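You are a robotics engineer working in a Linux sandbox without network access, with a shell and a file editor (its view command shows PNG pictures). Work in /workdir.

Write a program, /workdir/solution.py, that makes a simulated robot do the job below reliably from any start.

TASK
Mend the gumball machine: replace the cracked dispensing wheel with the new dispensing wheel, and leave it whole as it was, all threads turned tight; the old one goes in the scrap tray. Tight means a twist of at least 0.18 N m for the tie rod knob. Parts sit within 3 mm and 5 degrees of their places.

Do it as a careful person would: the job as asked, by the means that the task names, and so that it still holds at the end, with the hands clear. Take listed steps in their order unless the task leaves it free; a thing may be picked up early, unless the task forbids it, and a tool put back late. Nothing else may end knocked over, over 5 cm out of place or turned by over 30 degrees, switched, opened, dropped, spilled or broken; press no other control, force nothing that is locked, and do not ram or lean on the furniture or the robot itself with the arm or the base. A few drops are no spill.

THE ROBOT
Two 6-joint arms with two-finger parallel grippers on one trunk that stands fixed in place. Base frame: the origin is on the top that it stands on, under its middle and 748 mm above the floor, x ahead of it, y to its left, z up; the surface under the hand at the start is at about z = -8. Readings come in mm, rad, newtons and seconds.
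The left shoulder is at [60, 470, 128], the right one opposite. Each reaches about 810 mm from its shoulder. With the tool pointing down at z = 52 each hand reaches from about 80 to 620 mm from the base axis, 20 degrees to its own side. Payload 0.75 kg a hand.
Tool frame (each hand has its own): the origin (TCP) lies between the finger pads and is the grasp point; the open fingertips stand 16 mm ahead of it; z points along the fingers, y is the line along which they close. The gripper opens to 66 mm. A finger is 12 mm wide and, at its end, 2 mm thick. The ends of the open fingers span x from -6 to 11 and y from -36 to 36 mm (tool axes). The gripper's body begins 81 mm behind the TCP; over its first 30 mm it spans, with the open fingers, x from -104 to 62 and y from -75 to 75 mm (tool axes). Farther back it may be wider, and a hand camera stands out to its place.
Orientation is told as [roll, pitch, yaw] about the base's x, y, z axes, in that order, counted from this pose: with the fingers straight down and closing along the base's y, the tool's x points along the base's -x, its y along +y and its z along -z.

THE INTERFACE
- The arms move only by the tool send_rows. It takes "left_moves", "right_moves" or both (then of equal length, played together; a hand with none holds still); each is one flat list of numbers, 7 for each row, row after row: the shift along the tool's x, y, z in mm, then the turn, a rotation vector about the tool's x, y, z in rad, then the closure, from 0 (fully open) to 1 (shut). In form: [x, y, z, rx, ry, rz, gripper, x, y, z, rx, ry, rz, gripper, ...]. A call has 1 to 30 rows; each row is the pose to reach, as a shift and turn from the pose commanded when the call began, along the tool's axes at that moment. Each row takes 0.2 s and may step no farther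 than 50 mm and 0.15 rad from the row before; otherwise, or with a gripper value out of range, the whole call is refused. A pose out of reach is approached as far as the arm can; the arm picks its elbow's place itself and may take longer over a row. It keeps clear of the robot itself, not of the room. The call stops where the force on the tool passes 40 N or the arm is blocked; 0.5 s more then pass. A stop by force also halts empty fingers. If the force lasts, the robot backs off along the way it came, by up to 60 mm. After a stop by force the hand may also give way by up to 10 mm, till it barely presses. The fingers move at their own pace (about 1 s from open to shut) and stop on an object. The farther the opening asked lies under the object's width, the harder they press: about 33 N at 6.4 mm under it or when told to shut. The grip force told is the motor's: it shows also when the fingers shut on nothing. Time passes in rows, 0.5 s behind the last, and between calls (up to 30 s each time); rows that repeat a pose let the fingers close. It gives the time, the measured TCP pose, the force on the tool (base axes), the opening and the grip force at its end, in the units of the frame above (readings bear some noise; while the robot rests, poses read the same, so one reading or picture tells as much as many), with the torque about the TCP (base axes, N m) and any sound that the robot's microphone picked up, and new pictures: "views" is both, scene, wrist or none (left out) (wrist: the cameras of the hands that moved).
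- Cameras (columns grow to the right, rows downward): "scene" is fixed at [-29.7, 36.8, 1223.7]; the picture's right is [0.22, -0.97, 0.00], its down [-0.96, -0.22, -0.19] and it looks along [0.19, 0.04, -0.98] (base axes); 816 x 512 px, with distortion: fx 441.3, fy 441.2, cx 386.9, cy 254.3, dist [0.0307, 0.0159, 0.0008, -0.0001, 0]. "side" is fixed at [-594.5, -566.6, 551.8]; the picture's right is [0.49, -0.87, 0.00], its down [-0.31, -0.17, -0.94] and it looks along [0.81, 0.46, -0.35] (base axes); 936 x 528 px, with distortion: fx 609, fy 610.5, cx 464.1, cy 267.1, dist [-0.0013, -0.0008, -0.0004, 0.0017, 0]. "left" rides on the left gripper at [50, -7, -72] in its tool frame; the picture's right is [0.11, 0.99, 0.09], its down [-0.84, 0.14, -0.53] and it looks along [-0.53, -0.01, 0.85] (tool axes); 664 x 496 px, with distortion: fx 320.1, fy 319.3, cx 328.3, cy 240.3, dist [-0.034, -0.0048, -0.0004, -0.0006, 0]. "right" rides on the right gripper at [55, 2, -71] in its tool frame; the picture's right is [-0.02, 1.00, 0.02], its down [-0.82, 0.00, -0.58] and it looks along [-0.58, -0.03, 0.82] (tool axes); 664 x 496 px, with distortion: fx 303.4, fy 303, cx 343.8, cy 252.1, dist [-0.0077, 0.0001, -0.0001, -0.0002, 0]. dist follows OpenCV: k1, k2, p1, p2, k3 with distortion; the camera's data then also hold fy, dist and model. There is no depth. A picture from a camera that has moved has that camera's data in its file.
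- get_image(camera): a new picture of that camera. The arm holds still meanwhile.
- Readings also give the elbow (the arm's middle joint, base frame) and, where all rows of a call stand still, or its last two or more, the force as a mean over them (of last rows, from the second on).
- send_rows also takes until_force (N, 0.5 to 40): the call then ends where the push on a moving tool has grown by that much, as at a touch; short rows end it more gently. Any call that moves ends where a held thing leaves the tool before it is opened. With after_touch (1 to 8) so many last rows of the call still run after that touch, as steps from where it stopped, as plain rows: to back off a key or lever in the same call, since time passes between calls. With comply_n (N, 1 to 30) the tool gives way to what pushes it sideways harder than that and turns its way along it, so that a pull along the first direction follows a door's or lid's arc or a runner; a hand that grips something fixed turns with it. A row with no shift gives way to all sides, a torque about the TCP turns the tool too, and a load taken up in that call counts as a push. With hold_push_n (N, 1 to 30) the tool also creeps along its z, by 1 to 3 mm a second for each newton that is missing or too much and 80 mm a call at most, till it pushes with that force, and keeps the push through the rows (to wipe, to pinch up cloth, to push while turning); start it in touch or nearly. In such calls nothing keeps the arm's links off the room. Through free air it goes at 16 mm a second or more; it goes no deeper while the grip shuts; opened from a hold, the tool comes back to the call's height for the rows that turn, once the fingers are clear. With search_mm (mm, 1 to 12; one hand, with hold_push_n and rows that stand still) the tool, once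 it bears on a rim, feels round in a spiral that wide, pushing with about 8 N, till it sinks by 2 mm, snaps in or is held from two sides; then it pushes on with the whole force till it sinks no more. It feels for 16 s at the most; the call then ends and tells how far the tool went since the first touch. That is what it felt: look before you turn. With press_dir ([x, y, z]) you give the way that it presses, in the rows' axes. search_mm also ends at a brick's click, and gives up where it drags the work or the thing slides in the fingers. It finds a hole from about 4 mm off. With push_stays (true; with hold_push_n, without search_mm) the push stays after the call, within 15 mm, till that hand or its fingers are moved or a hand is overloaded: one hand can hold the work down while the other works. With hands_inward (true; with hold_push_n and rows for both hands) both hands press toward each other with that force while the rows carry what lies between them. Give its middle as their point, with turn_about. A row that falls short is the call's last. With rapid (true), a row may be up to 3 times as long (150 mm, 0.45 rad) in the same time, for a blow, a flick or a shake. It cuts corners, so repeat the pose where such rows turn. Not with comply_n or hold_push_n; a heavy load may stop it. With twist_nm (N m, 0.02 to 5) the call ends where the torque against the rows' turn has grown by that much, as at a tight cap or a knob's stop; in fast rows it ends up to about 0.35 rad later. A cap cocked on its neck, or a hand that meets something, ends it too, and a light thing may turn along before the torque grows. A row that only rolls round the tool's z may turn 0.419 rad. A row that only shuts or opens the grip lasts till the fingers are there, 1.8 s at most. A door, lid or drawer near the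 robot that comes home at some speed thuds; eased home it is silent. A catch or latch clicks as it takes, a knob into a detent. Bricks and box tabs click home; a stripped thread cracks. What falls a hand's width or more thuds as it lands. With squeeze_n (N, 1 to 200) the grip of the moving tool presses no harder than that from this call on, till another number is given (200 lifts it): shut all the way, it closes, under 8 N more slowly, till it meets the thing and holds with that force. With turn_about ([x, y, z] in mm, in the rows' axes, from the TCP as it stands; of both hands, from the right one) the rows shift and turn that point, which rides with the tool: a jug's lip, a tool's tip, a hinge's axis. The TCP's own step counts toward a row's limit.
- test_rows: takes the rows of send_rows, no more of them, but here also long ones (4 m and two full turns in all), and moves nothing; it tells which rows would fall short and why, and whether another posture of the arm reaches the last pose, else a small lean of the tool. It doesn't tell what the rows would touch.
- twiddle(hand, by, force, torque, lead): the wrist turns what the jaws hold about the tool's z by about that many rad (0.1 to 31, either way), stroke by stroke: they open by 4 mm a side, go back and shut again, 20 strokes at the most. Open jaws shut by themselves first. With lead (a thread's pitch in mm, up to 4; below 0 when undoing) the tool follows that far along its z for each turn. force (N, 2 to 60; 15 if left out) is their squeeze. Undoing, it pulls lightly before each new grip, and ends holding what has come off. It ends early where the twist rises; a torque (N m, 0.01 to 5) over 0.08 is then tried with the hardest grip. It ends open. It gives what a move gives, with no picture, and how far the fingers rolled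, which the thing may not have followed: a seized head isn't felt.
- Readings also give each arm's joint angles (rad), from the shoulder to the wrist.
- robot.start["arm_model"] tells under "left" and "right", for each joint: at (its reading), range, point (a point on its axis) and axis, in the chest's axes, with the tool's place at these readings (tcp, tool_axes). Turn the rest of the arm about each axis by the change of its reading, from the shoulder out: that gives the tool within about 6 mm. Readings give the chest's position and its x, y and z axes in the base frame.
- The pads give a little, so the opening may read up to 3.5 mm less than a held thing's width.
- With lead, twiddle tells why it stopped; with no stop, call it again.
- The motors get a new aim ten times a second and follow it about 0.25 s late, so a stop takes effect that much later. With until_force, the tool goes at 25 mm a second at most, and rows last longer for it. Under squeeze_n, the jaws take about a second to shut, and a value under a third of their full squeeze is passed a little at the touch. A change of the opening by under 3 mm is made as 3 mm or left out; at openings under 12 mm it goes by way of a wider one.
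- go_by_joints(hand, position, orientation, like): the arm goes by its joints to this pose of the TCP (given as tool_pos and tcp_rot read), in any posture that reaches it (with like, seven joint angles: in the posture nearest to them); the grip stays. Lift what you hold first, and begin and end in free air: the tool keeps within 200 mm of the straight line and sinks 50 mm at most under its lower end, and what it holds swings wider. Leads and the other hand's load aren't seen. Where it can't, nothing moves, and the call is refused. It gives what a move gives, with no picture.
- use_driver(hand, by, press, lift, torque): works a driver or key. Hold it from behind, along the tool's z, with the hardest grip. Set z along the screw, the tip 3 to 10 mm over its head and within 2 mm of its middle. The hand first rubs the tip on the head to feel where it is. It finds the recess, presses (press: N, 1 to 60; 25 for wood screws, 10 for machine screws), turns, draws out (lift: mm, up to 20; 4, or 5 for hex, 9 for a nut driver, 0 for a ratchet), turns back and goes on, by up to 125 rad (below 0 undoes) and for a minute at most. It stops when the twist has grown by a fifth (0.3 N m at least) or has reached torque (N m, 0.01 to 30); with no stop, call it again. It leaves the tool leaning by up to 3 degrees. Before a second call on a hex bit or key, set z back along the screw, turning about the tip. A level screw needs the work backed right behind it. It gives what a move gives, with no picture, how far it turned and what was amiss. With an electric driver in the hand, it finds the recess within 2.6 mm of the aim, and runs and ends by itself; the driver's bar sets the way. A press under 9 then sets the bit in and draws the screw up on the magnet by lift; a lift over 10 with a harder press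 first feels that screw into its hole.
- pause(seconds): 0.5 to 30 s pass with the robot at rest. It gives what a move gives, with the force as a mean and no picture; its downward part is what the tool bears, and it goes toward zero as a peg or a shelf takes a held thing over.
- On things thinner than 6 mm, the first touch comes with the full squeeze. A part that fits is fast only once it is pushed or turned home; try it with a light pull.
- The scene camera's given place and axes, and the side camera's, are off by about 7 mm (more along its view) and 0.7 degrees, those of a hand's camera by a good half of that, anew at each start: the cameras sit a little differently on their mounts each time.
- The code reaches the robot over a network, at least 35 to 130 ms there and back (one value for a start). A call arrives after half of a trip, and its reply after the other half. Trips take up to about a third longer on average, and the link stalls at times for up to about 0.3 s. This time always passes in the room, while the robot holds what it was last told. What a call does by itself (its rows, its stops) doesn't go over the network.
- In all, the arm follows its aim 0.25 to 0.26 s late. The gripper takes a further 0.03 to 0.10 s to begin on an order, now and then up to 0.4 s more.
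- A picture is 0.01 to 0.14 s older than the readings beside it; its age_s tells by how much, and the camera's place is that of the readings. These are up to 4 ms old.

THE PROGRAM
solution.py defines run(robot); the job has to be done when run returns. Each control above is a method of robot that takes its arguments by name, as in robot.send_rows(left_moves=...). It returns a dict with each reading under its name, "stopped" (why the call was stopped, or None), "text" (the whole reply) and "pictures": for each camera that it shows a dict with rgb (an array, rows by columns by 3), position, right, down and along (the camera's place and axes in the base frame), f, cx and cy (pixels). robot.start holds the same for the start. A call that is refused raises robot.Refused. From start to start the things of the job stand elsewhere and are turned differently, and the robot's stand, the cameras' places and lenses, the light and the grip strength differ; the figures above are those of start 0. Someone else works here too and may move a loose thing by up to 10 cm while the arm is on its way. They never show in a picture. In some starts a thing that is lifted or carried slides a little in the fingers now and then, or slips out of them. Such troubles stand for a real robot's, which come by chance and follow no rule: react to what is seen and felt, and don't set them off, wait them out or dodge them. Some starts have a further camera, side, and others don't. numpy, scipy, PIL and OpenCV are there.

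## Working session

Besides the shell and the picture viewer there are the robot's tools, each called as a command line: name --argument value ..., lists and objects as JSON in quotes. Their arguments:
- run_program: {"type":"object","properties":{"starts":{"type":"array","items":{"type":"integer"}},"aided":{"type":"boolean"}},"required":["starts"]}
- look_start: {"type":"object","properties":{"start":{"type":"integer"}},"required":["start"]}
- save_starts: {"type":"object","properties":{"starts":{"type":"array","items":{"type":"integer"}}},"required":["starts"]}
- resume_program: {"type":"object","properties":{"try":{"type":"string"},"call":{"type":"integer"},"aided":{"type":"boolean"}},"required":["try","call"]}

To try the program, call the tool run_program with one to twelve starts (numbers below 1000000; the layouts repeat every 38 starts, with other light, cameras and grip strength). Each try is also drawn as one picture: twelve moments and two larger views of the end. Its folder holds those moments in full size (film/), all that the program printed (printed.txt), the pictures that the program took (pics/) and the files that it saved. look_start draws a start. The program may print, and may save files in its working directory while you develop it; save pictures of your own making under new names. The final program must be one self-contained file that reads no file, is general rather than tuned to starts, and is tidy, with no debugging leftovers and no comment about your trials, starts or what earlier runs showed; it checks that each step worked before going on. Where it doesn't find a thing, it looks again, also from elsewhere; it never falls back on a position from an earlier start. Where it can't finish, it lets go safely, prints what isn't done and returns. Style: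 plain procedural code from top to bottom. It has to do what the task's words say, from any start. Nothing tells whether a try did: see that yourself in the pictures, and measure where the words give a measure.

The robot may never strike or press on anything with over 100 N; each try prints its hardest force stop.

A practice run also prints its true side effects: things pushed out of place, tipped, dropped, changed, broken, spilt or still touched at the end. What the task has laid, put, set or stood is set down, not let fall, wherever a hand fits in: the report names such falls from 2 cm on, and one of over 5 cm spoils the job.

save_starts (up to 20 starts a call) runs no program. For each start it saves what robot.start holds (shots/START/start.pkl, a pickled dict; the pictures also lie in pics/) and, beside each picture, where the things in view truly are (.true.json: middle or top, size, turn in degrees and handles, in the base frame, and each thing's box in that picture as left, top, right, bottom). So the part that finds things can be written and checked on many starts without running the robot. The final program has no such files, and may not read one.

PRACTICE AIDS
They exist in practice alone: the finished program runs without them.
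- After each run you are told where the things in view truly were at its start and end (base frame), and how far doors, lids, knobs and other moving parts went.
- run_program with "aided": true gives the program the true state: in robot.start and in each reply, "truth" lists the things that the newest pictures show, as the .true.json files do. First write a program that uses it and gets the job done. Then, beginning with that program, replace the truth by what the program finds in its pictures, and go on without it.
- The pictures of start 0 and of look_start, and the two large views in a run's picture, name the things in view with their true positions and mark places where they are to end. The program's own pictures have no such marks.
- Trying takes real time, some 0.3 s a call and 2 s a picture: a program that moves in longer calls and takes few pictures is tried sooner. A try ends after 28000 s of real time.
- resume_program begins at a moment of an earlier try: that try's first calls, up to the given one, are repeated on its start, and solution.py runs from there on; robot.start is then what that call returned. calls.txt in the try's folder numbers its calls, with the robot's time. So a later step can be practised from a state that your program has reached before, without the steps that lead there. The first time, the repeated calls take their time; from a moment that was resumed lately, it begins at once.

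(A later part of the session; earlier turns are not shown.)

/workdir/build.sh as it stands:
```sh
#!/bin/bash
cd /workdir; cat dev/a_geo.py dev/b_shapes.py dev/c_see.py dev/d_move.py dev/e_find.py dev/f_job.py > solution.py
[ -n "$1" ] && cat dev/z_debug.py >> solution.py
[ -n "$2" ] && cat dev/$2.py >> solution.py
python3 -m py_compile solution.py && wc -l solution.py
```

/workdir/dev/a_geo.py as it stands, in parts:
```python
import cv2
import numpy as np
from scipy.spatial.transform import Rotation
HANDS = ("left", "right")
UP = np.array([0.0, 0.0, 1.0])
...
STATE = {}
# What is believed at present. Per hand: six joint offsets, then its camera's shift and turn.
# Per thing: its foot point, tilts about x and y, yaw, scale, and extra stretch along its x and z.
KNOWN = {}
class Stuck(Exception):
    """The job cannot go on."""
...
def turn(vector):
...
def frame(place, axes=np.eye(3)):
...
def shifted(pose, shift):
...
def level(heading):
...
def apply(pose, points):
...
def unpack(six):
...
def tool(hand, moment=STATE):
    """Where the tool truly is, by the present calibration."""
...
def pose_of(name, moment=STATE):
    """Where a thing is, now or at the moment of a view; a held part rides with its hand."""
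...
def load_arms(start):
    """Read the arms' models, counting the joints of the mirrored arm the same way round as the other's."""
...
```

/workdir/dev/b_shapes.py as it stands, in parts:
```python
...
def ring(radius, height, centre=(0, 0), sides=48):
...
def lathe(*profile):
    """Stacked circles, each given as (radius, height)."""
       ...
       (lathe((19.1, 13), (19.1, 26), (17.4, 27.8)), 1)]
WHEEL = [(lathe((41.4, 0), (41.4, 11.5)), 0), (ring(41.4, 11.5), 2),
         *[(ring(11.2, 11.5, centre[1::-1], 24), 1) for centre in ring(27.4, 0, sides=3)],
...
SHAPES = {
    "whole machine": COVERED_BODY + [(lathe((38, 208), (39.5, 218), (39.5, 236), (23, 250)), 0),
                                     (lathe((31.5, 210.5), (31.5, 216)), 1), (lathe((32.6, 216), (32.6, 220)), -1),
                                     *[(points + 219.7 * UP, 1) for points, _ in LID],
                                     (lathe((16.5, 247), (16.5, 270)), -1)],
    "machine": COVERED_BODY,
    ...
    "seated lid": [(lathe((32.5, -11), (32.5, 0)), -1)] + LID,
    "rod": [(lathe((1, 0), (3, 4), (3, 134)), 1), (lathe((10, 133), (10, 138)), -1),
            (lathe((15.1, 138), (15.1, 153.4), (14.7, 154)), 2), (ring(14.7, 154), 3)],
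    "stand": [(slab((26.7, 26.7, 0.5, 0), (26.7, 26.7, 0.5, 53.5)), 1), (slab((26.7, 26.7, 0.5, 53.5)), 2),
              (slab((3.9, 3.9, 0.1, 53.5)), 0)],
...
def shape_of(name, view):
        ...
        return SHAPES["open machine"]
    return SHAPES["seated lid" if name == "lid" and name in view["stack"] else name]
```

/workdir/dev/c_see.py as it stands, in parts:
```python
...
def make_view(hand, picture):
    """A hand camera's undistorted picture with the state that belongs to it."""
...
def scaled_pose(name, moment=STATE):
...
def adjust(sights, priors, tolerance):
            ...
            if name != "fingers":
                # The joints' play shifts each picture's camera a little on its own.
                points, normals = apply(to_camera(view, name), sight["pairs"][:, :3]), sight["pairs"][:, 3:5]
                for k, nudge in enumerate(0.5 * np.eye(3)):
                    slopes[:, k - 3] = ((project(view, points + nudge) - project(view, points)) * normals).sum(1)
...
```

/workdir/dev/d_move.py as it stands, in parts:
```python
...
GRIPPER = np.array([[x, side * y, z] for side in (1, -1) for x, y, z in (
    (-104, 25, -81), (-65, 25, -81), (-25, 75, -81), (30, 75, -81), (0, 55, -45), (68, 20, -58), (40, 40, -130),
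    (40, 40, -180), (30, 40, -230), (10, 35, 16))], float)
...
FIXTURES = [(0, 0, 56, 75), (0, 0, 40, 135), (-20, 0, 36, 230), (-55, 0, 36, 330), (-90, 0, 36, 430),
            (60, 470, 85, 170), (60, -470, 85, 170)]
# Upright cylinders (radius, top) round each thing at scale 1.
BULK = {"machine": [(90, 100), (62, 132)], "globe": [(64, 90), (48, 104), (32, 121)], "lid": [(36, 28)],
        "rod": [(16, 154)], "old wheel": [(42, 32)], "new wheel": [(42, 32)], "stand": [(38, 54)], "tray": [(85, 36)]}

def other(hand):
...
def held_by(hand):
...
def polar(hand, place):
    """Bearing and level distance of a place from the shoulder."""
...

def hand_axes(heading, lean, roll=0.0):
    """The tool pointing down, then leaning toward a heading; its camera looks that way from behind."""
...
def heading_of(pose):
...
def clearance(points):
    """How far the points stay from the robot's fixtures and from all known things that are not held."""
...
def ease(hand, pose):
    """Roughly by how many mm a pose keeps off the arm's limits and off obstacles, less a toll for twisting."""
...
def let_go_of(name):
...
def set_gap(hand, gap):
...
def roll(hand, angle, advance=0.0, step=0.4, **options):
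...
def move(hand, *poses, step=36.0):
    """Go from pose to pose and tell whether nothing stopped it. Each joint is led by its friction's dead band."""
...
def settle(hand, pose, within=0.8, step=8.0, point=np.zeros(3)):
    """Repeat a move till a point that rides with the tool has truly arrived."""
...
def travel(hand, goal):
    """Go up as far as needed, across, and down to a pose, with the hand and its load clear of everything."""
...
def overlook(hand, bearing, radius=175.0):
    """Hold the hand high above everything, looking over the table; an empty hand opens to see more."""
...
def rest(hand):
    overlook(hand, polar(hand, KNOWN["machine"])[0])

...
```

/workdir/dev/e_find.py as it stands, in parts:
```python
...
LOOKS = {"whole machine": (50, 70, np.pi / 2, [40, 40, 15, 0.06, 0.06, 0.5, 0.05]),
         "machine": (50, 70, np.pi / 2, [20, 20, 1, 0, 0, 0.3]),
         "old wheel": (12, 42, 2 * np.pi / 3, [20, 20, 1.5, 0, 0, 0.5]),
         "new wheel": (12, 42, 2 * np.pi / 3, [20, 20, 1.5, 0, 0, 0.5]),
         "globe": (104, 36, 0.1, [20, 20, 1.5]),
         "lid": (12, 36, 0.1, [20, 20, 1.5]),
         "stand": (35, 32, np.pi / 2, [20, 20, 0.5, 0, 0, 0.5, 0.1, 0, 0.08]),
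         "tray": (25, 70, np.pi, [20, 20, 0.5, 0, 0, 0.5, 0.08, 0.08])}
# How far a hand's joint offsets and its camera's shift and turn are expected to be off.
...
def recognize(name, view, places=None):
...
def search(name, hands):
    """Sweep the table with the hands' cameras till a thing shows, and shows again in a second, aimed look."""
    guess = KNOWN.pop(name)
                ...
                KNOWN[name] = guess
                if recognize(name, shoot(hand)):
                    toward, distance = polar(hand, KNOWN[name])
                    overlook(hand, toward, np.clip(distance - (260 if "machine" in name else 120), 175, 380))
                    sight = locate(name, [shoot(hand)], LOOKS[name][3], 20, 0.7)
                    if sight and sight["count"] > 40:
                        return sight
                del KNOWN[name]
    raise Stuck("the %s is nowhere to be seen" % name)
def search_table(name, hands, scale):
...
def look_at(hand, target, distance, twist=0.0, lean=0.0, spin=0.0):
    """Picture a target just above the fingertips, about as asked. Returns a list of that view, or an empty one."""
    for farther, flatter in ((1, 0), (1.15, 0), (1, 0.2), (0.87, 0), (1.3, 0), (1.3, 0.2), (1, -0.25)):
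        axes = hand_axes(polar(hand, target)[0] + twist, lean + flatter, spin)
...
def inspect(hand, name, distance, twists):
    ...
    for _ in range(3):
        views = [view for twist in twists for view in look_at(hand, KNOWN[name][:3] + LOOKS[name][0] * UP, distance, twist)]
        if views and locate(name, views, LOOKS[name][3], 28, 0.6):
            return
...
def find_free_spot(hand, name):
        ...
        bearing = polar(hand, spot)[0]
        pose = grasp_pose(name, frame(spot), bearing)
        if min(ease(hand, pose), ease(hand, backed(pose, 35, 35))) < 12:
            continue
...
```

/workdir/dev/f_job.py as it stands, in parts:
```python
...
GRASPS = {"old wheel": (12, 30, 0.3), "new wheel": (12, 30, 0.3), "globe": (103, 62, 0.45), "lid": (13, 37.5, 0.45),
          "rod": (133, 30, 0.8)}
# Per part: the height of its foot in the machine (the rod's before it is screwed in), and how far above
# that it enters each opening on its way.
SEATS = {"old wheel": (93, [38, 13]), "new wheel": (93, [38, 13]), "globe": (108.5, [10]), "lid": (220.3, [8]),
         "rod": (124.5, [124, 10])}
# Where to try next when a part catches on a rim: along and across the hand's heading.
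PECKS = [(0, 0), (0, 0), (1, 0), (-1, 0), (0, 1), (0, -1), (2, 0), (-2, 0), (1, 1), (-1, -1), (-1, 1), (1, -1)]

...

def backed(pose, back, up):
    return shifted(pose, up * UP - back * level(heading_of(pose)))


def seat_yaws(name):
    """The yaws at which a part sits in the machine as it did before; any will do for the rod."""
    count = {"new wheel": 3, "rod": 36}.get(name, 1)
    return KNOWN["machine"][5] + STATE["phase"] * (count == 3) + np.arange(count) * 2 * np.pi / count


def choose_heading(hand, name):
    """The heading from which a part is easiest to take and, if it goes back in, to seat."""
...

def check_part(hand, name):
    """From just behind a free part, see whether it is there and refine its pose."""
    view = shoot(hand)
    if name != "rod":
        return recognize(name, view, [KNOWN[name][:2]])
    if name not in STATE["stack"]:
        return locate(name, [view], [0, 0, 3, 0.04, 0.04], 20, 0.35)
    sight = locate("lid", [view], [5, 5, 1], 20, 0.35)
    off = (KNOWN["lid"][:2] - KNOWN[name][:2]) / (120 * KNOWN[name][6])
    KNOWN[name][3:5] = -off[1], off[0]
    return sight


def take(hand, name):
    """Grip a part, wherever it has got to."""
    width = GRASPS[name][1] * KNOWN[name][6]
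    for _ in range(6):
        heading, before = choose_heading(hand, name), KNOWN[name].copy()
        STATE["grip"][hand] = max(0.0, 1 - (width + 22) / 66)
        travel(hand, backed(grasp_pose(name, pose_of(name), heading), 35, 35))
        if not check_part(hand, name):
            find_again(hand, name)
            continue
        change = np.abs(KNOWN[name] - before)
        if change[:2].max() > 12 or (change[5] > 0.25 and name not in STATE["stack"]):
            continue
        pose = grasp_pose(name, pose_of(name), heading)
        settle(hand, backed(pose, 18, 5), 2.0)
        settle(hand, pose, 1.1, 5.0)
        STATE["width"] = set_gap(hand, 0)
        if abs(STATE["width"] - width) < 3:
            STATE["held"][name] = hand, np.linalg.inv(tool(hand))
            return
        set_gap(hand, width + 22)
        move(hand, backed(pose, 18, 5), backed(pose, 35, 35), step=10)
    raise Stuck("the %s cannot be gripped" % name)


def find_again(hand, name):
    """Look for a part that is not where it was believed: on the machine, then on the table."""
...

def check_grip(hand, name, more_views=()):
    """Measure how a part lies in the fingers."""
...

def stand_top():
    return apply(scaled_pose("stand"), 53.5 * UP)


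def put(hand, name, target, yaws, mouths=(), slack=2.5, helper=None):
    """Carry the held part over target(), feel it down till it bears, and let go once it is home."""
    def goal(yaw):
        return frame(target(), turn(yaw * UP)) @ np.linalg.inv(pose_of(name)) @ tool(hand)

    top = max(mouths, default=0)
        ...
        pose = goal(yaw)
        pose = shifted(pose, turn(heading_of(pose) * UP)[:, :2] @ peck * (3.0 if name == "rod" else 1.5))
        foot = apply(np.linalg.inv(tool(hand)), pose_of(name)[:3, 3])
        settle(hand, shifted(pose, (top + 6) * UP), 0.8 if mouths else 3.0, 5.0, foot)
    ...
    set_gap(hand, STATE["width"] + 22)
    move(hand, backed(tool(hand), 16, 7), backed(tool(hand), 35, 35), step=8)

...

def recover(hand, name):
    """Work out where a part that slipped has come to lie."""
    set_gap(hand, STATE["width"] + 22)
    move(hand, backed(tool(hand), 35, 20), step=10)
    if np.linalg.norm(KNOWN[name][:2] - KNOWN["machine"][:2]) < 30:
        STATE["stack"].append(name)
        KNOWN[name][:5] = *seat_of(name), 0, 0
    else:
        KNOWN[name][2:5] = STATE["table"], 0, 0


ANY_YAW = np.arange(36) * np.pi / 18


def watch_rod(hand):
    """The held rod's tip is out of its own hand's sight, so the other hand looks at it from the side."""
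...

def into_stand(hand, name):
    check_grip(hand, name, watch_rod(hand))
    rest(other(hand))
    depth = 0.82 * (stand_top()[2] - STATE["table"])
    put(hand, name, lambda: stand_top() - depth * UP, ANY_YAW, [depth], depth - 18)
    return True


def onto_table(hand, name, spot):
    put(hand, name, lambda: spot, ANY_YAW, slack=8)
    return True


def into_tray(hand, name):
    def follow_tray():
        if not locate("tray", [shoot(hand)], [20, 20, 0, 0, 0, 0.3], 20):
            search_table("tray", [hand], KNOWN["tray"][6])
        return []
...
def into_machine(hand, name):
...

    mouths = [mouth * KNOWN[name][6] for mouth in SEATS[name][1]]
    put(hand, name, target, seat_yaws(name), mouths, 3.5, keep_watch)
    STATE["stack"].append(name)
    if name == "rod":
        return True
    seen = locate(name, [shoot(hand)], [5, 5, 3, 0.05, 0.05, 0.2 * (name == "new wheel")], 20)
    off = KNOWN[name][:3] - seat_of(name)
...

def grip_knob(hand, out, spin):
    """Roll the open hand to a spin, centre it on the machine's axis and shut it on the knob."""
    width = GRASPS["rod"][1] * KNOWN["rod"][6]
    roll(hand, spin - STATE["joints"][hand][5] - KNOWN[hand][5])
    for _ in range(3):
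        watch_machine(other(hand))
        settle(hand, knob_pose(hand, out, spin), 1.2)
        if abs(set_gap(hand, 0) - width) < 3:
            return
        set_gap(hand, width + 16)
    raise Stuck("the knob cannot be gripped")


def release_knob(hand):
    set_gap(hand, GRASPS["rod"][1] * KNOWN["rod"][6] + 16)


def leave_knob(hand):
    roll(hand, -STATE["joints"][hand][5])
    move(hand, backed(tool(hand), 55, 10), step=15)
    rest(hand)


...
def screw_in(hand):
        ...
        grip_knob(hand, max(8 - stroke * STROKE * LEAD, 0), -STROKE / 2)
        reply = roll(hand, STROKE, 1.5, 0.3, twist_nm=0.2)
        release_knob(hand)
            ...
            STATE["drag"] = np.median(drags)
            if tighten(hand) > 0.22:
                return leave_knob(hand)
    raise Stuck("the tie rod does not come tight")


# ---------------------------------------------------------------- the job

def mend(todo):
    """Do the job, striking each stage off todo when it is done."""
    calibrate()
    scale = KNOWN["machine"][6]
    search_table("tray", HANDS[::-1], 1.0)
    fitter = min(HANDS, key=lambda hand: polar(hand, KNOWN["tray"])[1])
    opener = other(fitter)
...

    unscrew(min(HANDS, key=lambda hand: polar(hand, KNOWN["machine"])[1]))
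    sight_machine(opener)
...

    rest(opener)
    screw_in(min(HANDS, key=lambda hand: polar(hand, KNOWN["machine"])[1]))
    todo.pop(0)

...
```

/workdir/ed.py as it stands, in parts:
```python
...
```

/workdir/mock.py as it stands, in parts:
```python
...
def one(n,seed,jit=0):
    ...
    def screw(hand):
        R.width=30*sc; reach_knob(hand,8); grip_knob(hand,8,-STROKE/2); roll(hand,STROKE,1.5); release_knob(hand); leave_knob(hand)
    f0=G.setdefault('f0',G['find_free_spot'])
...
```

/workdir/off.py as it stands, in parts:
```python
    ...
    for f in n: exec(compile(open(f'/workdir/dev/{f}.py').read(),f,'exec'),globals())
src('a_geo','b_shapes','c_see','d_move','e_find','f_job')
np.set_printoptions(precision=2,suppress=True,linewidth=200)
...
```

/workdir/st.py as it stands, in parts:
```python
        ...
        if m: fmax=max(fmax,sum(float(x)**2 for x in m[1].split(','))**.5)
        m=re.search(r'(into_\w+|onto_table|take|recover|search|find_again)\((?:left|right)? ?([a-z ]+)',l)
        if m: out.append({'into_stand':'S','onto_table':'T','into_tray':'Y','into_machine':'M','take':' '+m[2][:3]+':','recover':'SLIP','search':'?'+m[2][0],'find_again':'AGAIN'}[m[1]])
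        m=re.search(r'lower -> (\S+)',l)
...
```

View /workdir/pics/c.png

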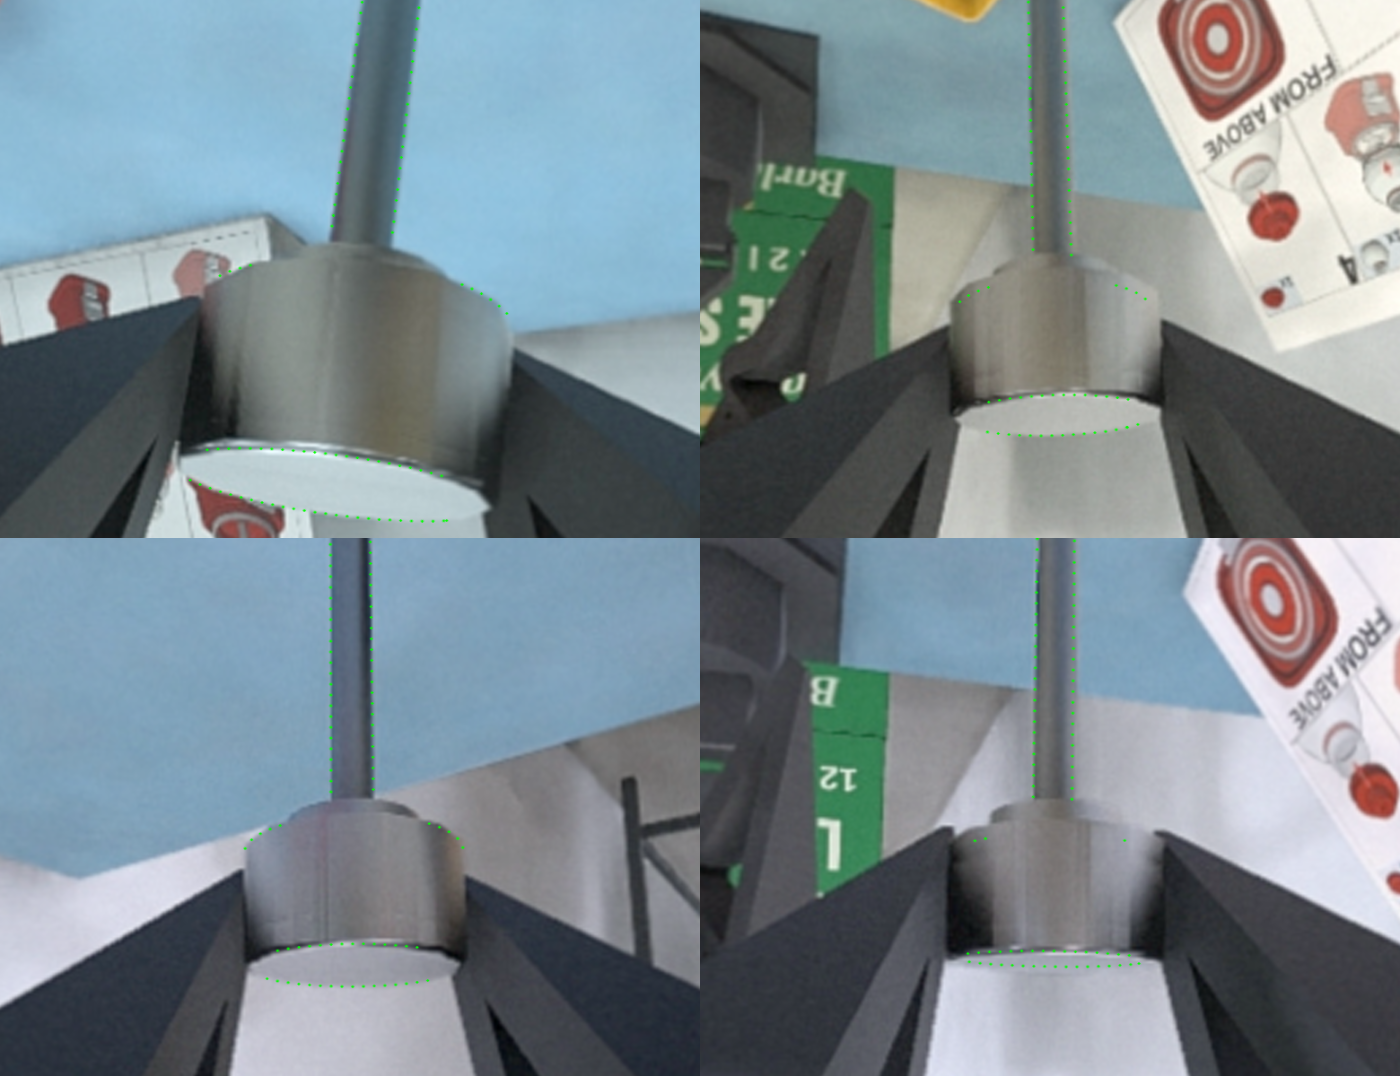

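```bash
cd /workdir && mkdir -p bak && cp -r dev bak/dev_018 && cat > p1.py <<'E'
from ed import *
# --- rod origin at knob top
sub('b_shapes','''    "rod": [(lathe((1, 0), (3, 4), (3, 134)), 1), (lathe((10, 133), (10, 138)), -1),
            (lathe((15.1, 138), (15.1, 153.4), (14.7, 154)), 2), (ring(14.7, 154), 3)],
''','''    "rod": [(lathe((1, -154), (3.1, -150), (3.1, -20)), 1)] + KNOB,
    "seated rod": KNOB,
''')
sub('b_shapes','''WHEEL = [''','''KNOB = [(lathe((10, -21), (10, -16.5)), -1), (lathe((15.5, -16.5), (15.5, -0.6), (15.1, 0)), 2), (ring(15.1, 0), 3)]
WHEEL = [''')
sub('b_shapes','''    return SHAPES["seated lid" if name == "lid" and name in view["stack"] else name]''',
'''    return SHAPES["seated " + name if name in ("lid", "rod") and name in view["stack"] else name]''')
sub('a_geo','''# Per thing: its foot point, tilts about x and y, yaw, scale, and extra stretch along its x and z.''',
'''# Per thing: its foot point (the rod's top), tilts about x and y, yaw, scale, and stretch along its x and z.''')
sub('c_see','''                # The joints' play shifts each picture's camera a little on its own.
''','''                # The joints' play shifts each camera a little, and the slim rod hardly shows its distance.
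''')
sub('c_see','enumerate(0.5 * np.eye(3))','enumerate(np.diag([0.5, 0.5, 6 if name == "rod" else 0.5]))')
sub('d_move','"rod": [(16, 154)]','"rod": [(16, 0)]')
sub('d_move','(60, 470, 85, 170), (60, -470, 85, 170)','(60, 470, 100, 170), (60, -470, 100, 170)')
sub('f_job','"rod": (133, 30, 0.8)','"rod": (-21, 30, 0.8)')
sub('f_job','''# Per part: the height of its foot in the machine (the rod's before it is screwed in), and how far above
# that it enters each opening on its way.''','''# Per part: its height in the machine (the rod's before it is screwed in), and how far above that it
# enters each opening on its way.''')
sub('f_job','"rod": (124.5, [124, 10])','"rod": (277, [125.5, 11])')
sub('f_job','''PECKS = [(0, 0), (0, 0), (1, 0), (-1, 0), (0, 1), (0, -1), (2, 0), (-2, 0), (1, 1), (-1, -1), (-1, 1), (1, -1)]''',
'''PECKS = [(0, 0), (0, 0), (-1, 0), (1, 0), (0, 1), (0, -1), (-2, 0), (2, 0), (1, 1), (-1, -1), (-1, 1), (1, -1),
         (0, 2), (0, -2)]
ANY_YAW = np.arange(36) * np.pi / 18''')
sub('f_job','''ANY_YAW = np.arange(36) * np.pi / 18


def watch_rod''','''def watch_rod''')
E
python3 p1.py && cat > t3.py <<'E'
from off import *
import re
def conv():
    KNOWN['rod'][:3]=apply(unpack(KNOWN['rod']),154*KNOWN['rod'][6]*UP)
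for s in (0,1,6,10,13,14):
    f='018_start%d'%s; R=records(f); L=open(folder(f)+'/log.txt').read()
    ids=re.findall(r'locate\(rod v(\d+)(?:,v(\d+))?',L)
    print('start',s); keep=None
    for a,b in ids:
        d=R[int(a)]
        side=[restore(R[int(b)])] if b else []
        v=restore(d); h=d['hand']; conv()
        if 'rod' not in d['STATE']['held']:
            r=locate('rod',[v],[4,4,3,.04,.04],20,.35); P=scaled_pose('rod')
            print('   stand',a,'%.2f'%r['agreement'],'top',(P[:3,3]-stand_top()).round(1),'tip',(apply(P,-154*UP)-stand_top()).round(1),'err',(apply(P,-77*UP)-d['truth']['tie rod knob']['centre']).round(1),d['truth']['tie rod knob']['tilt']); continue
        if not side: KNOWN['rod']=keep
        def inhand():
            T=tool(h); hd=heading_of(T); A=frame(T[:3,3],T[:3,:3]@hand_axes(0,.8).T)
            P=np.linalg.inv(A)@scaled_pose('rod'); return 'tip %s top %s err %s'%(apply(P,-154*UP).round(1),apply(P,0*UP).round(1),(apply(scaled_pose('rod'),-77*UP)-d['truth']['tie rod knob']['centre']).round(1))
        r=locate('rod',[v]+side,[4,4,4,.05,.05] if side else [1,1,3,.05,.05],20,.35); keep=KNOWN['rod']
        print('  ',a,'two' if side else 'own','%.2f'%r['agreement'],inhand())
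E
python3 t3.py
```

```text
start 0
   154 two 0.81 tip [   6.4    0.5 -154.2] top [ 3.4 -0.1 -0.2] err [ 1.3  4.  -2.3]
   157 own 0.95 tip [   6.5    0.3 -153.6] top [ 3.4 -0.1  0.3] err [ 2.5  4.  -2.1]
   174 own 0.93 tip [  11.6   -1.2 -153.4] top [3.4 0.  0.4] err [ 2.3  3.3 -1.8]
   190 own 0.90 tip [  16.7   -1.4 -153. ] top [3.3 0.1 0.4] err [ 2.5  3.1 -2.4]
   206 own 0.81 tip [  24.5   -0.4 -152.2] top [3.3 0.  0.4] err [ 3.3  3.5 -2.5]
   220 own 0.85 tip [  29.1    2.1 -151.3] top [ 3.2 -0.1  0.5] err [ 3.   2.8 -2.3]
   237 own 0.82 tip [  34.6    3.9 -150.2] top [ 3.2 -0.2  0.5] err [ 2.8  2.8 -2.4]
   248 own 0.82 tip [  33.2    3.5 -150.4] top [ 3.1 -0.3  0.6] err [ 3.4  3.1 -2.1]
   262 own 0.74 tip [  37.3    2.4 -149.5] top [ 3.  -0.2  0.6] err [ 3.2  2.3 -2.6]
   stand 443 0.79 top [ -0.5   4.7 109.7] tip [ -0.7   0.5 -44.3] err [ 1.6  3.3 -2.4] 2
   453 two 0.88 tip [   9.7   -2.5 -155.1] top [ 5.8 -0.1 -1.1] err [ 1.1  3.8 -1.5]
start 1
   156 two 0.89 tip [  10.4   -0.9 -137.5] top [ 6.1  0.3 -5.3] err [ 1.5 -5.4 -0.3]
   160 own 0.91 tip [  10.7   -0.8 -137.7] top [ 6.   0.2 -5.4] err [ 7.7 -0.6  0.6]
   stand 338 0.82 top [ 1.   1.4 95.1] tip [  1.    2.3 -37.3] err [ 7.4 -1.6 -0.5] 2
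   347 two 0.82 tip [   5.2    1.  -133.1] top [ 8.3 -0.1 -0.8] err [ 1.9 -5.  -0.2]
start 6
   151 two 0.93 tip [   7.1   -1.1 -137.4] top [ 3.3 -0.2 -4.6] err [-4.3  3.2 -0.4]
   154 own 0.97 tip [   7.6   -0.9 -137.4] top [ 3.2 -0.  -4.7] err [-3.   1.6 -1. ]
start 10
   156 two 0.85 tip [   8.3   -1.1 -137.1] top [ 4.4 -1.1 -4.9] err [-4.7 -1.4 -1.5]
   159 own 0.92 tip [   9.4   -1.6 -137.5] top [ 4.3 -0.8 -5.3] err [-3.6 -1.4 -0.8]
   stand 331 0.83 top [ 1.7 -4.3 94.9] tip [  1.7   0.5 -37.3] err [-3.1 -0.7 -1. ] 2
   341 two 0.78 tip [   6.1    2.7 -135. ] top [ 6.7 -0.7 -2.7] err [-5.1  0.  -1.2]
start 13
   175 two 0.87 tip [   9.1   -0.4 -141. ] top [ 5.4  0.2 -4.6] err [-0.4 -3.  -0.7]
   179 own 0.94 tip [   8.4   -0.5 -142.7] top [ 5.4  0.1 -6.2] err [ 3.9 -2.6 -0.2]
   stand 372 0.82 top [ 2.6 -0.6 98. ] tip [ -0.8   1.1 -38.5] err [ 3.2 -3.2 -0.5] 2
   384 two 0.88 tip [  11.1    0.3 -141.5] top [ 7.5  0.2 -5. ] err [-1.  -3.3 -0.4]
start 14
   169 two 0.90 tip [  10.1   -1.4 -145.1] top [ 4.6  0.2 -5.5] err [-4.5 -2.  -1.6]
   172 own 0.94 tip [   9.8   -0.3 -145.1] top [ 4.6  0.2 -5.5] err [-4.  -1.6 -1.7]
```

```bash
cd /workdir && cat > p2.py <<'E'
from ed import *
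fn('f_job','grasp_pose','''
def grasp_pose(name, part, heading, steeper=0.0):
    ledge, _, lean = GRASPS[name]
    axes = hand_axes(heading, lean - steeper)
    return frame(apply(part, (ledge * KNOWN[name][6] + 10.5) * UP) - axes @ [4, 0, 10], axes)
''')
fn('f_job','backed','''
def backed(pose, back, up):
    return shifted(pose, up * UP - back * level(heading_of(pose)))


def way_off(pose):
    """A near and a far pose by which the hand leaves a grasp: backward if it leans, else straight up."""
    back = np.clip(pose[2, 0] / -0.29, 0, 1)
    return backed(pose, 17 * back, 20 - 14 * back), backed(pose, 35 * back, 45 - 10 * back)
''')
fn('f_job','choose_heading','''
def choose_approach(hand, name):
    """The heading and steepness at which a part is easiest to take and, if it goes in, to seat."""
    def merit(approach):
        heading, steeper = approach
        pose = grasp_pose(name, pose_of(name), heading, steeper)
        here = min(ease(hand, near) for near in (pose, way_off(pose)[1], shifted(pose, way_out(name) * UP)))
        if name in STATE["stack"] or name in ("rod", "old wheel") or here < -15:
            return 10 * min(here + 15, 0) + here - 50 * steeper
        above = frame(seat_of(name) + 50 * UP)
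        there = max(-30, *(ease(hand, grasp_pose(name, above, heading + yaw - KNOWN[name][5], steeper))
                           for yaw in seat_yaws(name)))
        return min(here, there) + 0.2 * max(here, there) - 50 * steeper

    headings = polar(hand, KNOWN[name])[0] + np.arange(-12, 13) * 0.15
    return max([(heading, steeper) for heading in headings for steeper in (0, 0.25, 0.5)], key=merit)
''')
fn('f_job','check_part','''
def check_part(hand, name):
    """From just behind a free part, see whether it is there and refine its pose."""
    view = shoot(hand)
    if name != "rod":
        return recognize(name, view, [KNOWN[name][:2]])
    if name not in STATE["stack"]:
        return locate(name, [view], [4, 4, 3, 0.04, 0.04], 20, 0.35)
    sight = locate("lid", [view], [5, 5, 1], 20, 0.35)
    KNOWN[name][:2] = KNOWN["lid"][:2]
    return sight and locate(name, [view], [0.5, 0.5, 5], 20, 0.35)
''')
fn('f_job','take','''
def take(hand, name):
    """Grip a part, wherever it has got to."""
    width = GRASPS[name][1] * KNOWN[name][6]
    for _ in range(6):
        approach, before = choose_approach(hand, name), KNOWN[name].copy()
        STATE["grip"][hand] = max(0.0, 1 - (width + 22) / 66)
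        travel(hand, way_off(grasp_pose(name, pose_of(name), *approach))[1])
        if not check_part(hand, name):
            find_again(hand, name)
            continue
        change = np.abs(KNOWN[name] - before)
        if change[:2].max() > 12 or (change[5] > 0.25 and name not in STATE["stack"]):
            continue
        pose = grasp_pose(name, pose_of(name), *approach)
        settle(hand, way_off(pose)[0], 2.0)
        settle(hand, pose, 1.1, 5.0)
        STATE["width"] = set_gap(hand, 0)
        if abs(STATE["width"] - width) < 3:
            STATE["held"][name] = hand, np.linalg.inv(tool(hand))
            STATE["origin"] = KNOWN[name].copy(), way_out(name)
            return
        set_gap(hand, width + 22)
        move(hand, *way_off(pose), step=10)
    raise Stuck("the %s cannot be gripped" % name)
''')
fn('f_job','way_out','''
def foot_of(name):
    return apply(scaled_pose(name), -ROD_LENGTH * (name == "rod") * UP)


def way_out(name):
    """How far a part must rise to be clear of what it sits in."""
    if name in STATE["stack"]:
        return SEATS[name][1][0] * KNOWN[name][6] + 15
    return (stand_top() - foot_of(name))[2] + 15 if name == "rod" else 15
''')
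sub('b_shapes','''    "rod": [(lathe((1, -154), (3.1, -150), (3.1, -20)), 1)] + KNOB,''','''    "rod": [(lathe((1, -ROD_LENGTH), (3.1, 4 - ROD_LENGTH), (3.1, -20)), 1)] + KNOB,''')
sub('b_shapes','KNOB = [(','ROD_LENGTH = 154\nKNOB = [(')
fn('f_job','check_grip','''
def check_grip(hand, name, side_views=()):
    """Measure how a part lies in the fingers."""
    spread = [6, 6, 4, 0.06, 0.06, 0.1 * name.endswith("wheel")]
    if name == "rod" and not side_views:
        spread[:2] = 1, 1
    return locate(name, [shoot(hand), *side_views], spread, 20, 0.35)
''')
sub('f_job','foot = apply(np.linalg.inv(tool(hand)), pose_of(name)[:3, 3])','foot = apply(np.linalg.inv(tool(hand)), foot_of(name))')
sub('f_job','move(hand, backed(tool(hand), 16, 7), backed(tool(hand), 35, 35), step=8)','move(hand, *way_off(tool(hand)), step=8)')
sub('f_job','(3.0 if name == "rod" else 1.5)','(3.5 if name == "rod" else 1.5)')
fn('f_job','recover','''
def recover(hand, name):
    """Back away from a part that slipped, and work out where it has come to lie."""
    set_gap(hand, STATE["width"] + 22)
    move(hand, *way_off(tool(hand)), step=10)
    place = np.r_[foot_of(name)[:2], STATE["table"]]
    if np.linalg.norm(place - KNOWN["machine"][:3]) < 30:
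        STATE["stack"].append(name)
        place = seat_of(name)
    elif name == "rod":
        place = stand_seat()
    KNOWN[name][:5] = *place, 0, 0
''')
fn('f_job','stand_top','''
def stand_top():
    return apply(scaled_pose("stand"), 53.5 * UP)


def stand_seat():
    """Where the rod's top is when the rod stands in its stand."""
    return apply(scaled_pose("stand"), 9.5 * UP) + ROD_LENGTH * KNOWN["rod"][6] * UP
''')
fn('f_job','into_stand','''
def into_stand(hand, name):
    check_grip(hand, name, watch_rod(hand))
    rest(other(hand))
    depth = 44 * KNOWN["stand"][6]
    put(hand, name, stand_seat, ANY_YAW, [depth], depth - 18)
    return check_part(hand, name)
''')
fn('f_job','onto_table','''
def onto_table(hand, name, spot):
    put(hand, name, lambda: spot, ANY_YAW, slack=8)
    return check_part(hand, name)
''')
sub('f_job','[20, 20, 0, 0, 0, 0.3], 20):\n            search_table("tray"','[20, 20, 0.5, 0, 0, 0.3, 0.05, 0.05, 0.1], 20):\n            search_table("tray"')
sub('e_find','''                if recognize(name, shoot(hand)):
                    toward''','''                sight = recognize(name, shoot(hand))
                if sight and not held_by(hand):
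                    toward''')
sub('e_find','''                    if sight and sight["count"] > 40:
                        return sight
''','''                if sight and sight["count"] > 40:
                    return sight
''')
sub('e_find','"""Sweep the table with the hands\' cameras till a thing shows, and shows again in a second, aimed look."""',
 '"""Sweep the table with the hands\' cameras till a thing shows; an empty hand makes sure by an aimed look."""')
sub('e_find','''        views = [view for twist in twists for view in look_at(hand, KNOWN[name][:3] + LOOKS[name][0] * UP, distance, twist)]
''','''        middle = KNOWN[name][:3] + LOOKS[name][0] * UP
        views = [view for twist in twists for view in look_at(hand, middle, distance, twist)]
''')
sub('e_find','ease(hand, backed(pose, 35, 35))','ease(hand, way_off(pose)[1])')
sub('e_find','"tray": (25, 70, np.pi, [20, 20, 0.5, 0, 0, 0.5, 0.08, 0.08])}','"tray": (25, 70, np.pi, [20, 20, 0.5, 0, 0, 0.5, 0.08, 0.08, 0.1])}')
sub('f_job','[20, 20, 0.5, 0, 0, 0.3, 0.05, 0.05, 0.1], 20):','LOOKS["tray"][3], 20):')
sub('f_job','reply = roll(hand, STROKE, 1.5, 0.3, twist_nm=0.2)','reply = roll(hand, STROKE, 1.5, 0.3 if stroke < 6 else 0.15, twist_nm=0.2)')
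E
python3 p2.py && python3 - <<'E'
import sys; sys.path.insert(0,'/workdir')
from off import *
for l in (0,.3,.8): print(hand_axes(0,l).round(2))
for s in range(38):
    T=truths(s); side=np.sign(T['scrap tray']['centre'][1]); sh=np.array([60,470*side])
    print(s,'wheel r%d tray r%d mach r%d'%tuple(np.linalg.norm(np.array(T[k]['centre'][:2])-sh) for k in ('new dispensing wheel','scrap tray','tie rod knob')),end=' | ')
E
```

```text
[[-1.  0.  0.]
 [ 0.  1.  0.]
 [ 0.  0. -1.]]
[[-0.96  0.    0.3 ]
 [ 0.    1.    0.  ]
 [-0.3   0.   -0.96]]
[[-0.7   0.    0.72]
 [ 0.    1.    0.  ]
 [-0.72  0.   -0.7 ]]
0 wheel r258 tray r200 mach r463 | 1 wheel r278 tray r310 mach r524 | 2 wheel r238 tray r272 mach r469 | 3 wheel r356 tray r205 mach r468 | 4 wheel r276 tray r245 mach r480 | 5 wheel r161 tray r263 mach r461 | 6 wheel r276 tray r329 mach r568 | 7 wheel r309 tray r263 mach r536 | 8 wheel r198 tray r248 mach r466 | 9 wheel r323 tray r260 mach r490 | 10 wheel r171 tray r209 mach r438 | 11 wheel r298 tray r222 mach r448 | 12 wheel r257 tray r257 mach r473 | 13 wheel r353 tray r241 mach r520 | 14 wheel r358 tray r316 mach r536 | 15 wheel r162 tray r251 mach r470 | 16 wheel r273 tray r285 mach r479 | 17 wheel r175 tray r260 mach r429 | 18 wheel r293 tray r316 mach r475 | 19 wheel r306 tray r233 mach r490 | 20 wheel r370 tray r239 mach r498 | 21 wheel r179 tray r218 mach r463 | 22 wheel r275 tray r257 mach r481 | 23 wheel r343 tray r317 mach r559 | 24 wheel r273 tray r243 mach r494 | 25 wheel r268 tray r302 mach r509 | 26 wheel r198 tray r225 mach r449 | 27 wheel r341 tray r263 mach r499 | 28 wheel r248 tray r269 mach r486 | 29 wheel r318 tray r249 mach r490 | 30 wheel r235 tray r230 mach r448 | 31 wheel r315 tray r361 mach r542 | 32 wheel r332 tray r294 mach r555 | 33 wheel r280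 tray r223 mach r481 | 34 wheel r187 tray r244 mach r450 | 35 wheel r375 tray r292 mach r514 | 36 wheel r209 tray r242 mach r453 | 37 wheel r173 tray r191 mach r449 | 
```

```bash
cd /workdir && cat > p3.py <<'E'
from ed import *
fn('f_job','grip_knob','''
def grip_knob(hand, out, spin):
    """Roll the open hand to a spin, centre it on the machine's axis and shut it on the knob."""
    width = GRASPS["rod"][1] * KNOWN["rod"][6]
    for _ in range(4):
        roll(hand, spin - STATE["joints"][hand][5] - KNOWN[hand][5])
        watch_machine(other(hand))
        pose = knob_pose(hand, out, spin)
        if np.linalg.norm((pose - tool(hand))[:2, 3]) < 15:
            settle(hand, pose, 1.2)
            if abs(set_gap(hand, 0) - width) < 3:
                return
            release_knob(hand)
        leave_knob(hand)
        reach_knob(hand, out)
    raise Stuck("the knob cannot be gripped")
''')
fn('f_job','leave_knob','''
def leave_knob(hand):
    roll(hand, -STATE["joints"][hand][5])
    move(hand, backed(tool(hand), 55, 10), step=15)
''')
sub('f_job','''            if tighten(hand) > 0.22:
                return leave_knob(hand)
    raise Stuck("the tie rod does not come tight")
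''','''            if tighten(hand) > 0.22:
                break
    else:
        raise Stuck("the tie rod does not come tight")
    leave_knob(hand)
    stack_up(STATE["stack"])
    KNOWN["rod"][2] -= 4
    if check_part(hand, "rod") and KNOWN["rod"][2] - KNOWN["lid"][2] > 50 * KNOWN["rod"][6] + 3:
        raise Stuck("the knob is tight but does not bear on the lid")
''')
sub('f_job','''    mouths = [mouth * KNOWN[name][6] for mouth in SEATS[name][1]]
''','''    mouths = [mouth * KNOWN[name][6] for mouth in SEATS[name][1]]
    if name != "rod" and choose_yaw(hand, name, target(), seat_yaws(name), mouths[0])[0] < -12:
        # Held as it is, the part cannot be seated; it is taken anew from a better place.
        onto_table(hand, name, find_free_spot(hand, name))
        return False
''')
fn('f_job','put','''
def carrying_pose(hand, name, place, yaw):
    """The tool's pose that brings the held part upright to a place."""
    return frame(place, turn(yaw * UP)) @ np.linalg.inv(pose_of(name)) @ tool(hand)


def choose_yaw(hand, name, place, yaws, rise):
    """The greatest ease with which the held part can be lowered to a place, and the yaw for it."""
    return max((min(ease(hand, carrying_pose(hand, name, place + up * UP, yaw)) for up in (0, rise + 15)), yaw)
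               for yaw in yaws)


def put(hand, name, target, yaws, mouths=(), slack=2.5, helper=None):
    """Carry the held part over target(), feel it down till it bears, and let go once it is home."""
    top = max(mouths, default=0)
    yaw = choose_yaw(hand, name, target(), yaws, top)[1]
    for attempt, peck in enumerate(PECKS):
        for _ in range(3):
            travel(hand, carrying_pose(hand, name, target() + (top + (10 if attempt else 15)) * UP, yaw))
            check_grip(hand, name, helper() if helper else ())
            pose = carrying_pose(hand, name, target(), yaw)
            if np.linalg.norm((pose - tool(hand))[:2, 3]) < 12:
                break
            yaw = choose_yaw(hand, name, target(), yaws, top)[1]
        pose = shifted(pose, turn(heading_of(pose) * UP)[:, :2] @ peck * (3.5 if name == "rod" else 1.5))
        foot = apply(np.linalg.inv(tool(hand)), foot_of(name))
        settle(hand, shifted(pose, (top + 6) * UP), 0.8 if mouths else 3.0, 5.0, foot)
        if lower(hand, pose, mouths) < slack:
            let_go_of(name)
            return withdraw(hand)
        move(hand, shifted(pose, (top + 10) * UP), step=7)
    raise Stuck("the %s does not go into its place" % name)


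def withdraw(hand):
    set_gap(hand, STATE["width"] + 22)
    move(hand, *way_off(tool(hand)), step=8)
''')
sub('f_job','''    set_gap(hand, STATE["width"] + 22)
    move(hand, *way_off(tool(hand)), step=10)
''','''    withdraw(hand)
''')
sub('f_job','''    rest(opener)
    screw_in(min(HANDS, key=lambda hand: polar(hand, KNOWN["machine"])[1]))
''','''    screw_in(nearer_hand("machine"))
''')
sub('f_job','unscrew(min(HANDS, key=lambda hand: polar(hand, KNOWN["machine"])[1]))','unscrew(nearer_hand("machine"))')
sub('f_job','min(HANDS, key=lambda hand: polar(hand, KNOWN["tray"])[1])','nearer_hand("tray")')
sub('d_move','''def hand_axes(''','''def nearer_hand(name):
    return min(HANDS, key=lambda hand: polar(hand, KNOWN[name])[1])


def hand_axes(''')
fn('f_job','run','''
def put_back(hand):
    """Return a held part to where it was taken from."""
    for name in held_by(hand):
        origin, rise = STATE["origin"]
        put(hand, name, lambda: origin[:3], [origin[5]], [rise - 15], 8)


def let_go(hand):
    """Open shut fingers, having lowered what they hold till something bears it."""
    for name in held_by(hand):
        drop = foot_of(name)[2] - STATE["table"]
        lower(hand, shifted(tool(hand), -drop * UP), np.arange(10, drop, 10))
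        let_go_of(name)
    if STATE["grip"][hand] == 1:
        set_gap(hand, STATE["reading"][hand + "_finger_gap"] + 20)


def back_away(hand):
    if clearance(apply(tool(hand), GRIPPER)) < 5:
        leave_knob(hand)


def run(robot):
    KNOWN.clear()
    STATE.update(robot=robot, mount={}, held={}, stack=[], phase=0.0,
                 grip=dict.fromkeys(HANDS, 0.0), lead=dict.fromkeys(HANDS, np.zeros(6)))
    load_arms(robot.start)
    for hand in HANDS:
        make_view(hand, robot.start["pictures"][hand])
    todo = ["opening the machine", "scrapping the cracked wheel", "fitting the new wheel", "closing the machine",
            "tightening the knob"]
    try:
        mend(todo)
        print("The machine is mended.")
    except (Stuck, robot.Refused) as trouble:
        print("Stopped: %s. Not done: %s." % (trouble, ", ".join(todo)))
    for hand in HANDS:
        for step in (put_back, let_go, back_away, rest):
            with contextlib.suppress(Stuck, Slipped, robot.Refused):
                step(hand)
''')
sub('a_geo','import cv2\n','import contextlib\n\nimport cv2\n')
sub('d_move','''    overlook(hand, polar(hand, KNOWN["machine"])[0])''','''    overlook(hand, polar(hand, KNOWN.get("machine", tool(hand)[:3, 3]))[0])''')
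E
python3 p3.py && sed -i 's/def take(hand,name): R.width=GRASPS\[name\]\[1\]\*sc; R.what=name; r=take0(hand,name); log.append(.*$/def take(hand,name): R.width=GRASPS[name][1]*sc; R.what=name; r=take0(hand,name); log.append("%s %.1f%s"%(name[:3],wrap(heading_of(tool(hand))-polar(hand,tool(hand)[:3,3])[0]),"" if abs(np.arcsin(-tool(hand)[2,0])-GRASPS[name][2])<.1 else " LEAN%.2f"%-tool(hand)[2,0])); return r/' mock.py && (python3 mock.py 1 0 $(seq 0 18) > m1.txt & python3 mock.py 1 0 $(seq 19 37) > m2.txt; wait; cat m1.txt m2.txt | cut -c1-220)
```

```text
0 t297 rod 0.0 | @100,160 | lid 0.0 | @340,160 | glo -0.0 | old 0.0 | new -0.3 | glo -0.0 | lid 0.3 | rod 1.1
1 t280 rod 0.0 | @80,200 | lid 0.0 | @380,140 | glo 0.0 | old -0.0 | new -0.3 | glo -0.0 | lid -0.3 | rod -1.4
2 t293 rod 0.0 | @360,100 | lid 0.0 | @100,180 | glo 0.0 | old -0.0 | new -0.0 | glo 0.0 | lid 0.0 | rod 0.5
3 t287 rod -0.0 | @280,-140 | lid -0.0 | @60,-180 | glo -0.0 | old -0.0 | new 0.4 | glo -0.0 | lid -0.0 | rod -1.7
4 t286 rod -0.0 | @340,100 | lid 0.0 | @40,200 | glo 0.0 | old 0.0 | new -0.1 | glo -0.0 | lid 0.0 | rod 1.5
5 t296 rod -0.0 | @340,100 | lid -0.0 | @60,200 | glo 0.0 | old -0.0 | new -0.0 LEAN-0.20 | glo -0.0 | lid 0.0 | rod 1.1
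6 t296 rod -0.0 | @380,160 | lid 0.0 | @40,200 | glo -0.0 | old 0.0 | new -0.4 | glo 0.0 | lid 0.0 | rod 1.5
7 t299 rod -0.0 | @280,240 | lid -0.0 | @40,200 | glo 0.0 | old -0.0 | new -0.0 | glo -0.0 | lid -0.3 | rod 1.7
8 t288 rod -0.0 | @120,160 | lid 0.0 | @320,160 | glo -0.0 | old 0.0 | new 0.0 LEAN0.05 | glo -0.0 | lid -0.5 | rod -1.4
9 t290 rod 0.0 | @80,160 | lid -0.0 | @340,180 | glo -0.0 | old -0.0 | new 0.3 | glo -0.0 | lid -0.3 | rod 1.5
10 t298 rod -0.0 | @220,140 | lid 0.0 | @400,140 | glo 0.0 | old -0.0 | new -0.0 LEAN-0.20 | glo 0.0 | lid 0.3 | rod -1.4
11 t283 rod 0.0 | @160,160 | lid 0.0 | @340,140 | glo 0.0 | old -0.0 | new 0.3 | glo -0.0 | lid 0.3 | rod 0.5
12 t285 rod -0.0 | @320,120 | lid 0.0 | @40,200 | glo 0.0 | old -0.0 | new -0.0 | glo -0.0 | lid 0.0 | rod -1.4
13 t290 rod 0.0 | @320,180 | lid 0.0 | @40,200 | glo 0.0 | old 0.0 | new 0.4 | glo 0.0 | lid -0.3 | rod 1.4
14 t281 rod -0.0 | @320,200 | lid 0.0 | @40,200 | glo 0.0 | old -0.0 | new -0.7 | glo 0.0 | lid 0.3 | rod -1.5
15 t287 rod 0.0 | @100,160 | lid -0.0 | @360,140 | glo -0.0 | old -0.0 | new -0.0 LEAN-0.20 | glo -0.0 | lid -0.3 | rod 0.6
16 t296 rod -0.0 | @100,180 | lid 0.0 | @380,120 | glo -0.0 | old -0.0 | new 0.3 | glo -0.0 | lid 0.3 | rod 1.4
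17 t284 rod 0.0 | @320,100 | lid -0.0 | @60,200 | glo 0.0 | old -0.0 | new -0.0 LEAN-0.20 | glo 0.0 | lid 0.0 | rod -0.0
18 t289 rod -0.0 | @340,140 | lid -0.0 | @100,200 | glo 0.0 | old -0.0 | new 0.0 | glo -0.0 | lid 0.0 | rod 1.2
19 t288 rod 0.0 | @340,100 | lid 0.0 | @40,200 | glo -0.0 | old 0.0 | new -0.0 | glo 0.0 | lid 0.0 | rod 1.4
20 t291 rod 0.0 | @320,160 | lid 0.0 | @40,200 | glo 0.0 | old -0.0 | new -0.0 | glo 0.0 | lid 0.0 | rod 1.4
21 t291 rod 0.0 | @240,160 | lid 0.0 | @40,180 | glo -0.0 | old 0.0 | new 0.7 LEAN-0.20 | glo -0.0 | lid 0.0 | rod -1.5
22 t291 rod -0.0 | @80,180 | lid 0.0 | @360,120 | glo -0.0 | old -0.0 | new 0.4 | glo -0.0 | lid 0.3 | rod 1.2
23 t279 rod 0.0 | @380,160 | lid 0.0 | @40,200 | glo -0.0 | old -0.0 | new -0.6 | glo 0.0 | lid 0.0 | rod -1.1
24 t72 FAIL inspect  Stuck('the stand cannot be made out') stand [145. 342.]
25 t285 rod -0.0 | @320,180 | lid 0.0 | @40,200 | glo 0.0 | old -0.0 | new -0.0 | glo 0.0 | lid -0.1 | rod -1.5
26 t293 rod 0.0 | @260,140 | lid 0.0 | @80,180 | glo -0.0 | old 0.0 | new 0.6 LEAN0.05 | glo -0.0 | lid -0.1 | rod -1.2
27 t285 rod 0.0 | @280,180 | lid 0.0 | @40,200 | glo 0.0 | old -0.0 | new -0.6 | glo 0.0 | lid 0.3 | rod -1.5
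28 t283 rod 0.0 | @100,180 | lid -0.0 | @380,120 | glo -0.0 | old -0.0 | new 0.4 | glo -0.0 | lid -0.3 | rod -1.4
29 t282 rod -0.0 | @60,180 | lid 0.0 | @340,140 | glo 0.0 | old -0.0 | new -0.3 | glo -0.0 | lid -0.5 | rod -1.4
30 t296 rod -0.0 | @300,120 | lid 0.0 | @120,140 | glo 0.0 | old -0.0 | new -0.0 | glo -0.0 | lid 0.0 | rod 1.2
31 t280 rod -0.0 | @340,180 | lid 0.0 | @40,200 | glo -0.0 | old 0.0 | new 0.0 | glo -0.0 | lid -0.1 | rod -1.4
32 t294 rod -0.0 | @260,260 | lid 0.0 | @400,140 | glo 0.0 | old -0.0 | new -0.1 | glo 0.0 | lid -0.4 | rod 1.7
33 t296 rod 0.0 | @40,180 | lid -0.0 | @320,160 | glo -0.0 | old -0.0 | new 0.3 | glo 0.0 | lid 0.3 | rod 1.7
34 t290 rod 0.0 | @120,160 | lid 0.0 | @340,140 | glo -0.0 | old -0.0 | new -0.3 LEAN-0.20 | glo -0.0 | lid -0.3 | rod -0.6
35 t283 rod 0.0 | @280,200 | lid 0.0 | @40,200 | glo 0.0 | old 0.0 | new 0.0 | glo 0.0 | lid 0.6 | rod -1.4
36 t289 rod 0.0 | @80,160 | lid 0.0 | @360,120 | glo -0.0 | old -0.0 | new -1.3 | glo 0.0 | lid -0.3 | rod 0.5
37 t291 rod -0.0 | @100,160 | lid -0.0 | @360,100 | glo 0.0 | old 0.0 | new -0.0 LEAN-0.20 | glo 0.0 | lid 0.3 | rod 0.6
```

```bash
cd /workdir && python3 - <<'E'
from ed import *
sub('e_find','(1.3, 0.2), (1, -0.25)):','(1.3, 0.2), (1, -0.25), (1.3, -0.3)):')
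E
python3 mock.py 1 0 24 | cut -c1-200; ./build.sh debug
```

```text
24 t72 FAIL inspect  Stuck('the stand cannot be made out') stand [145. 342.]
1425 solution.py
```

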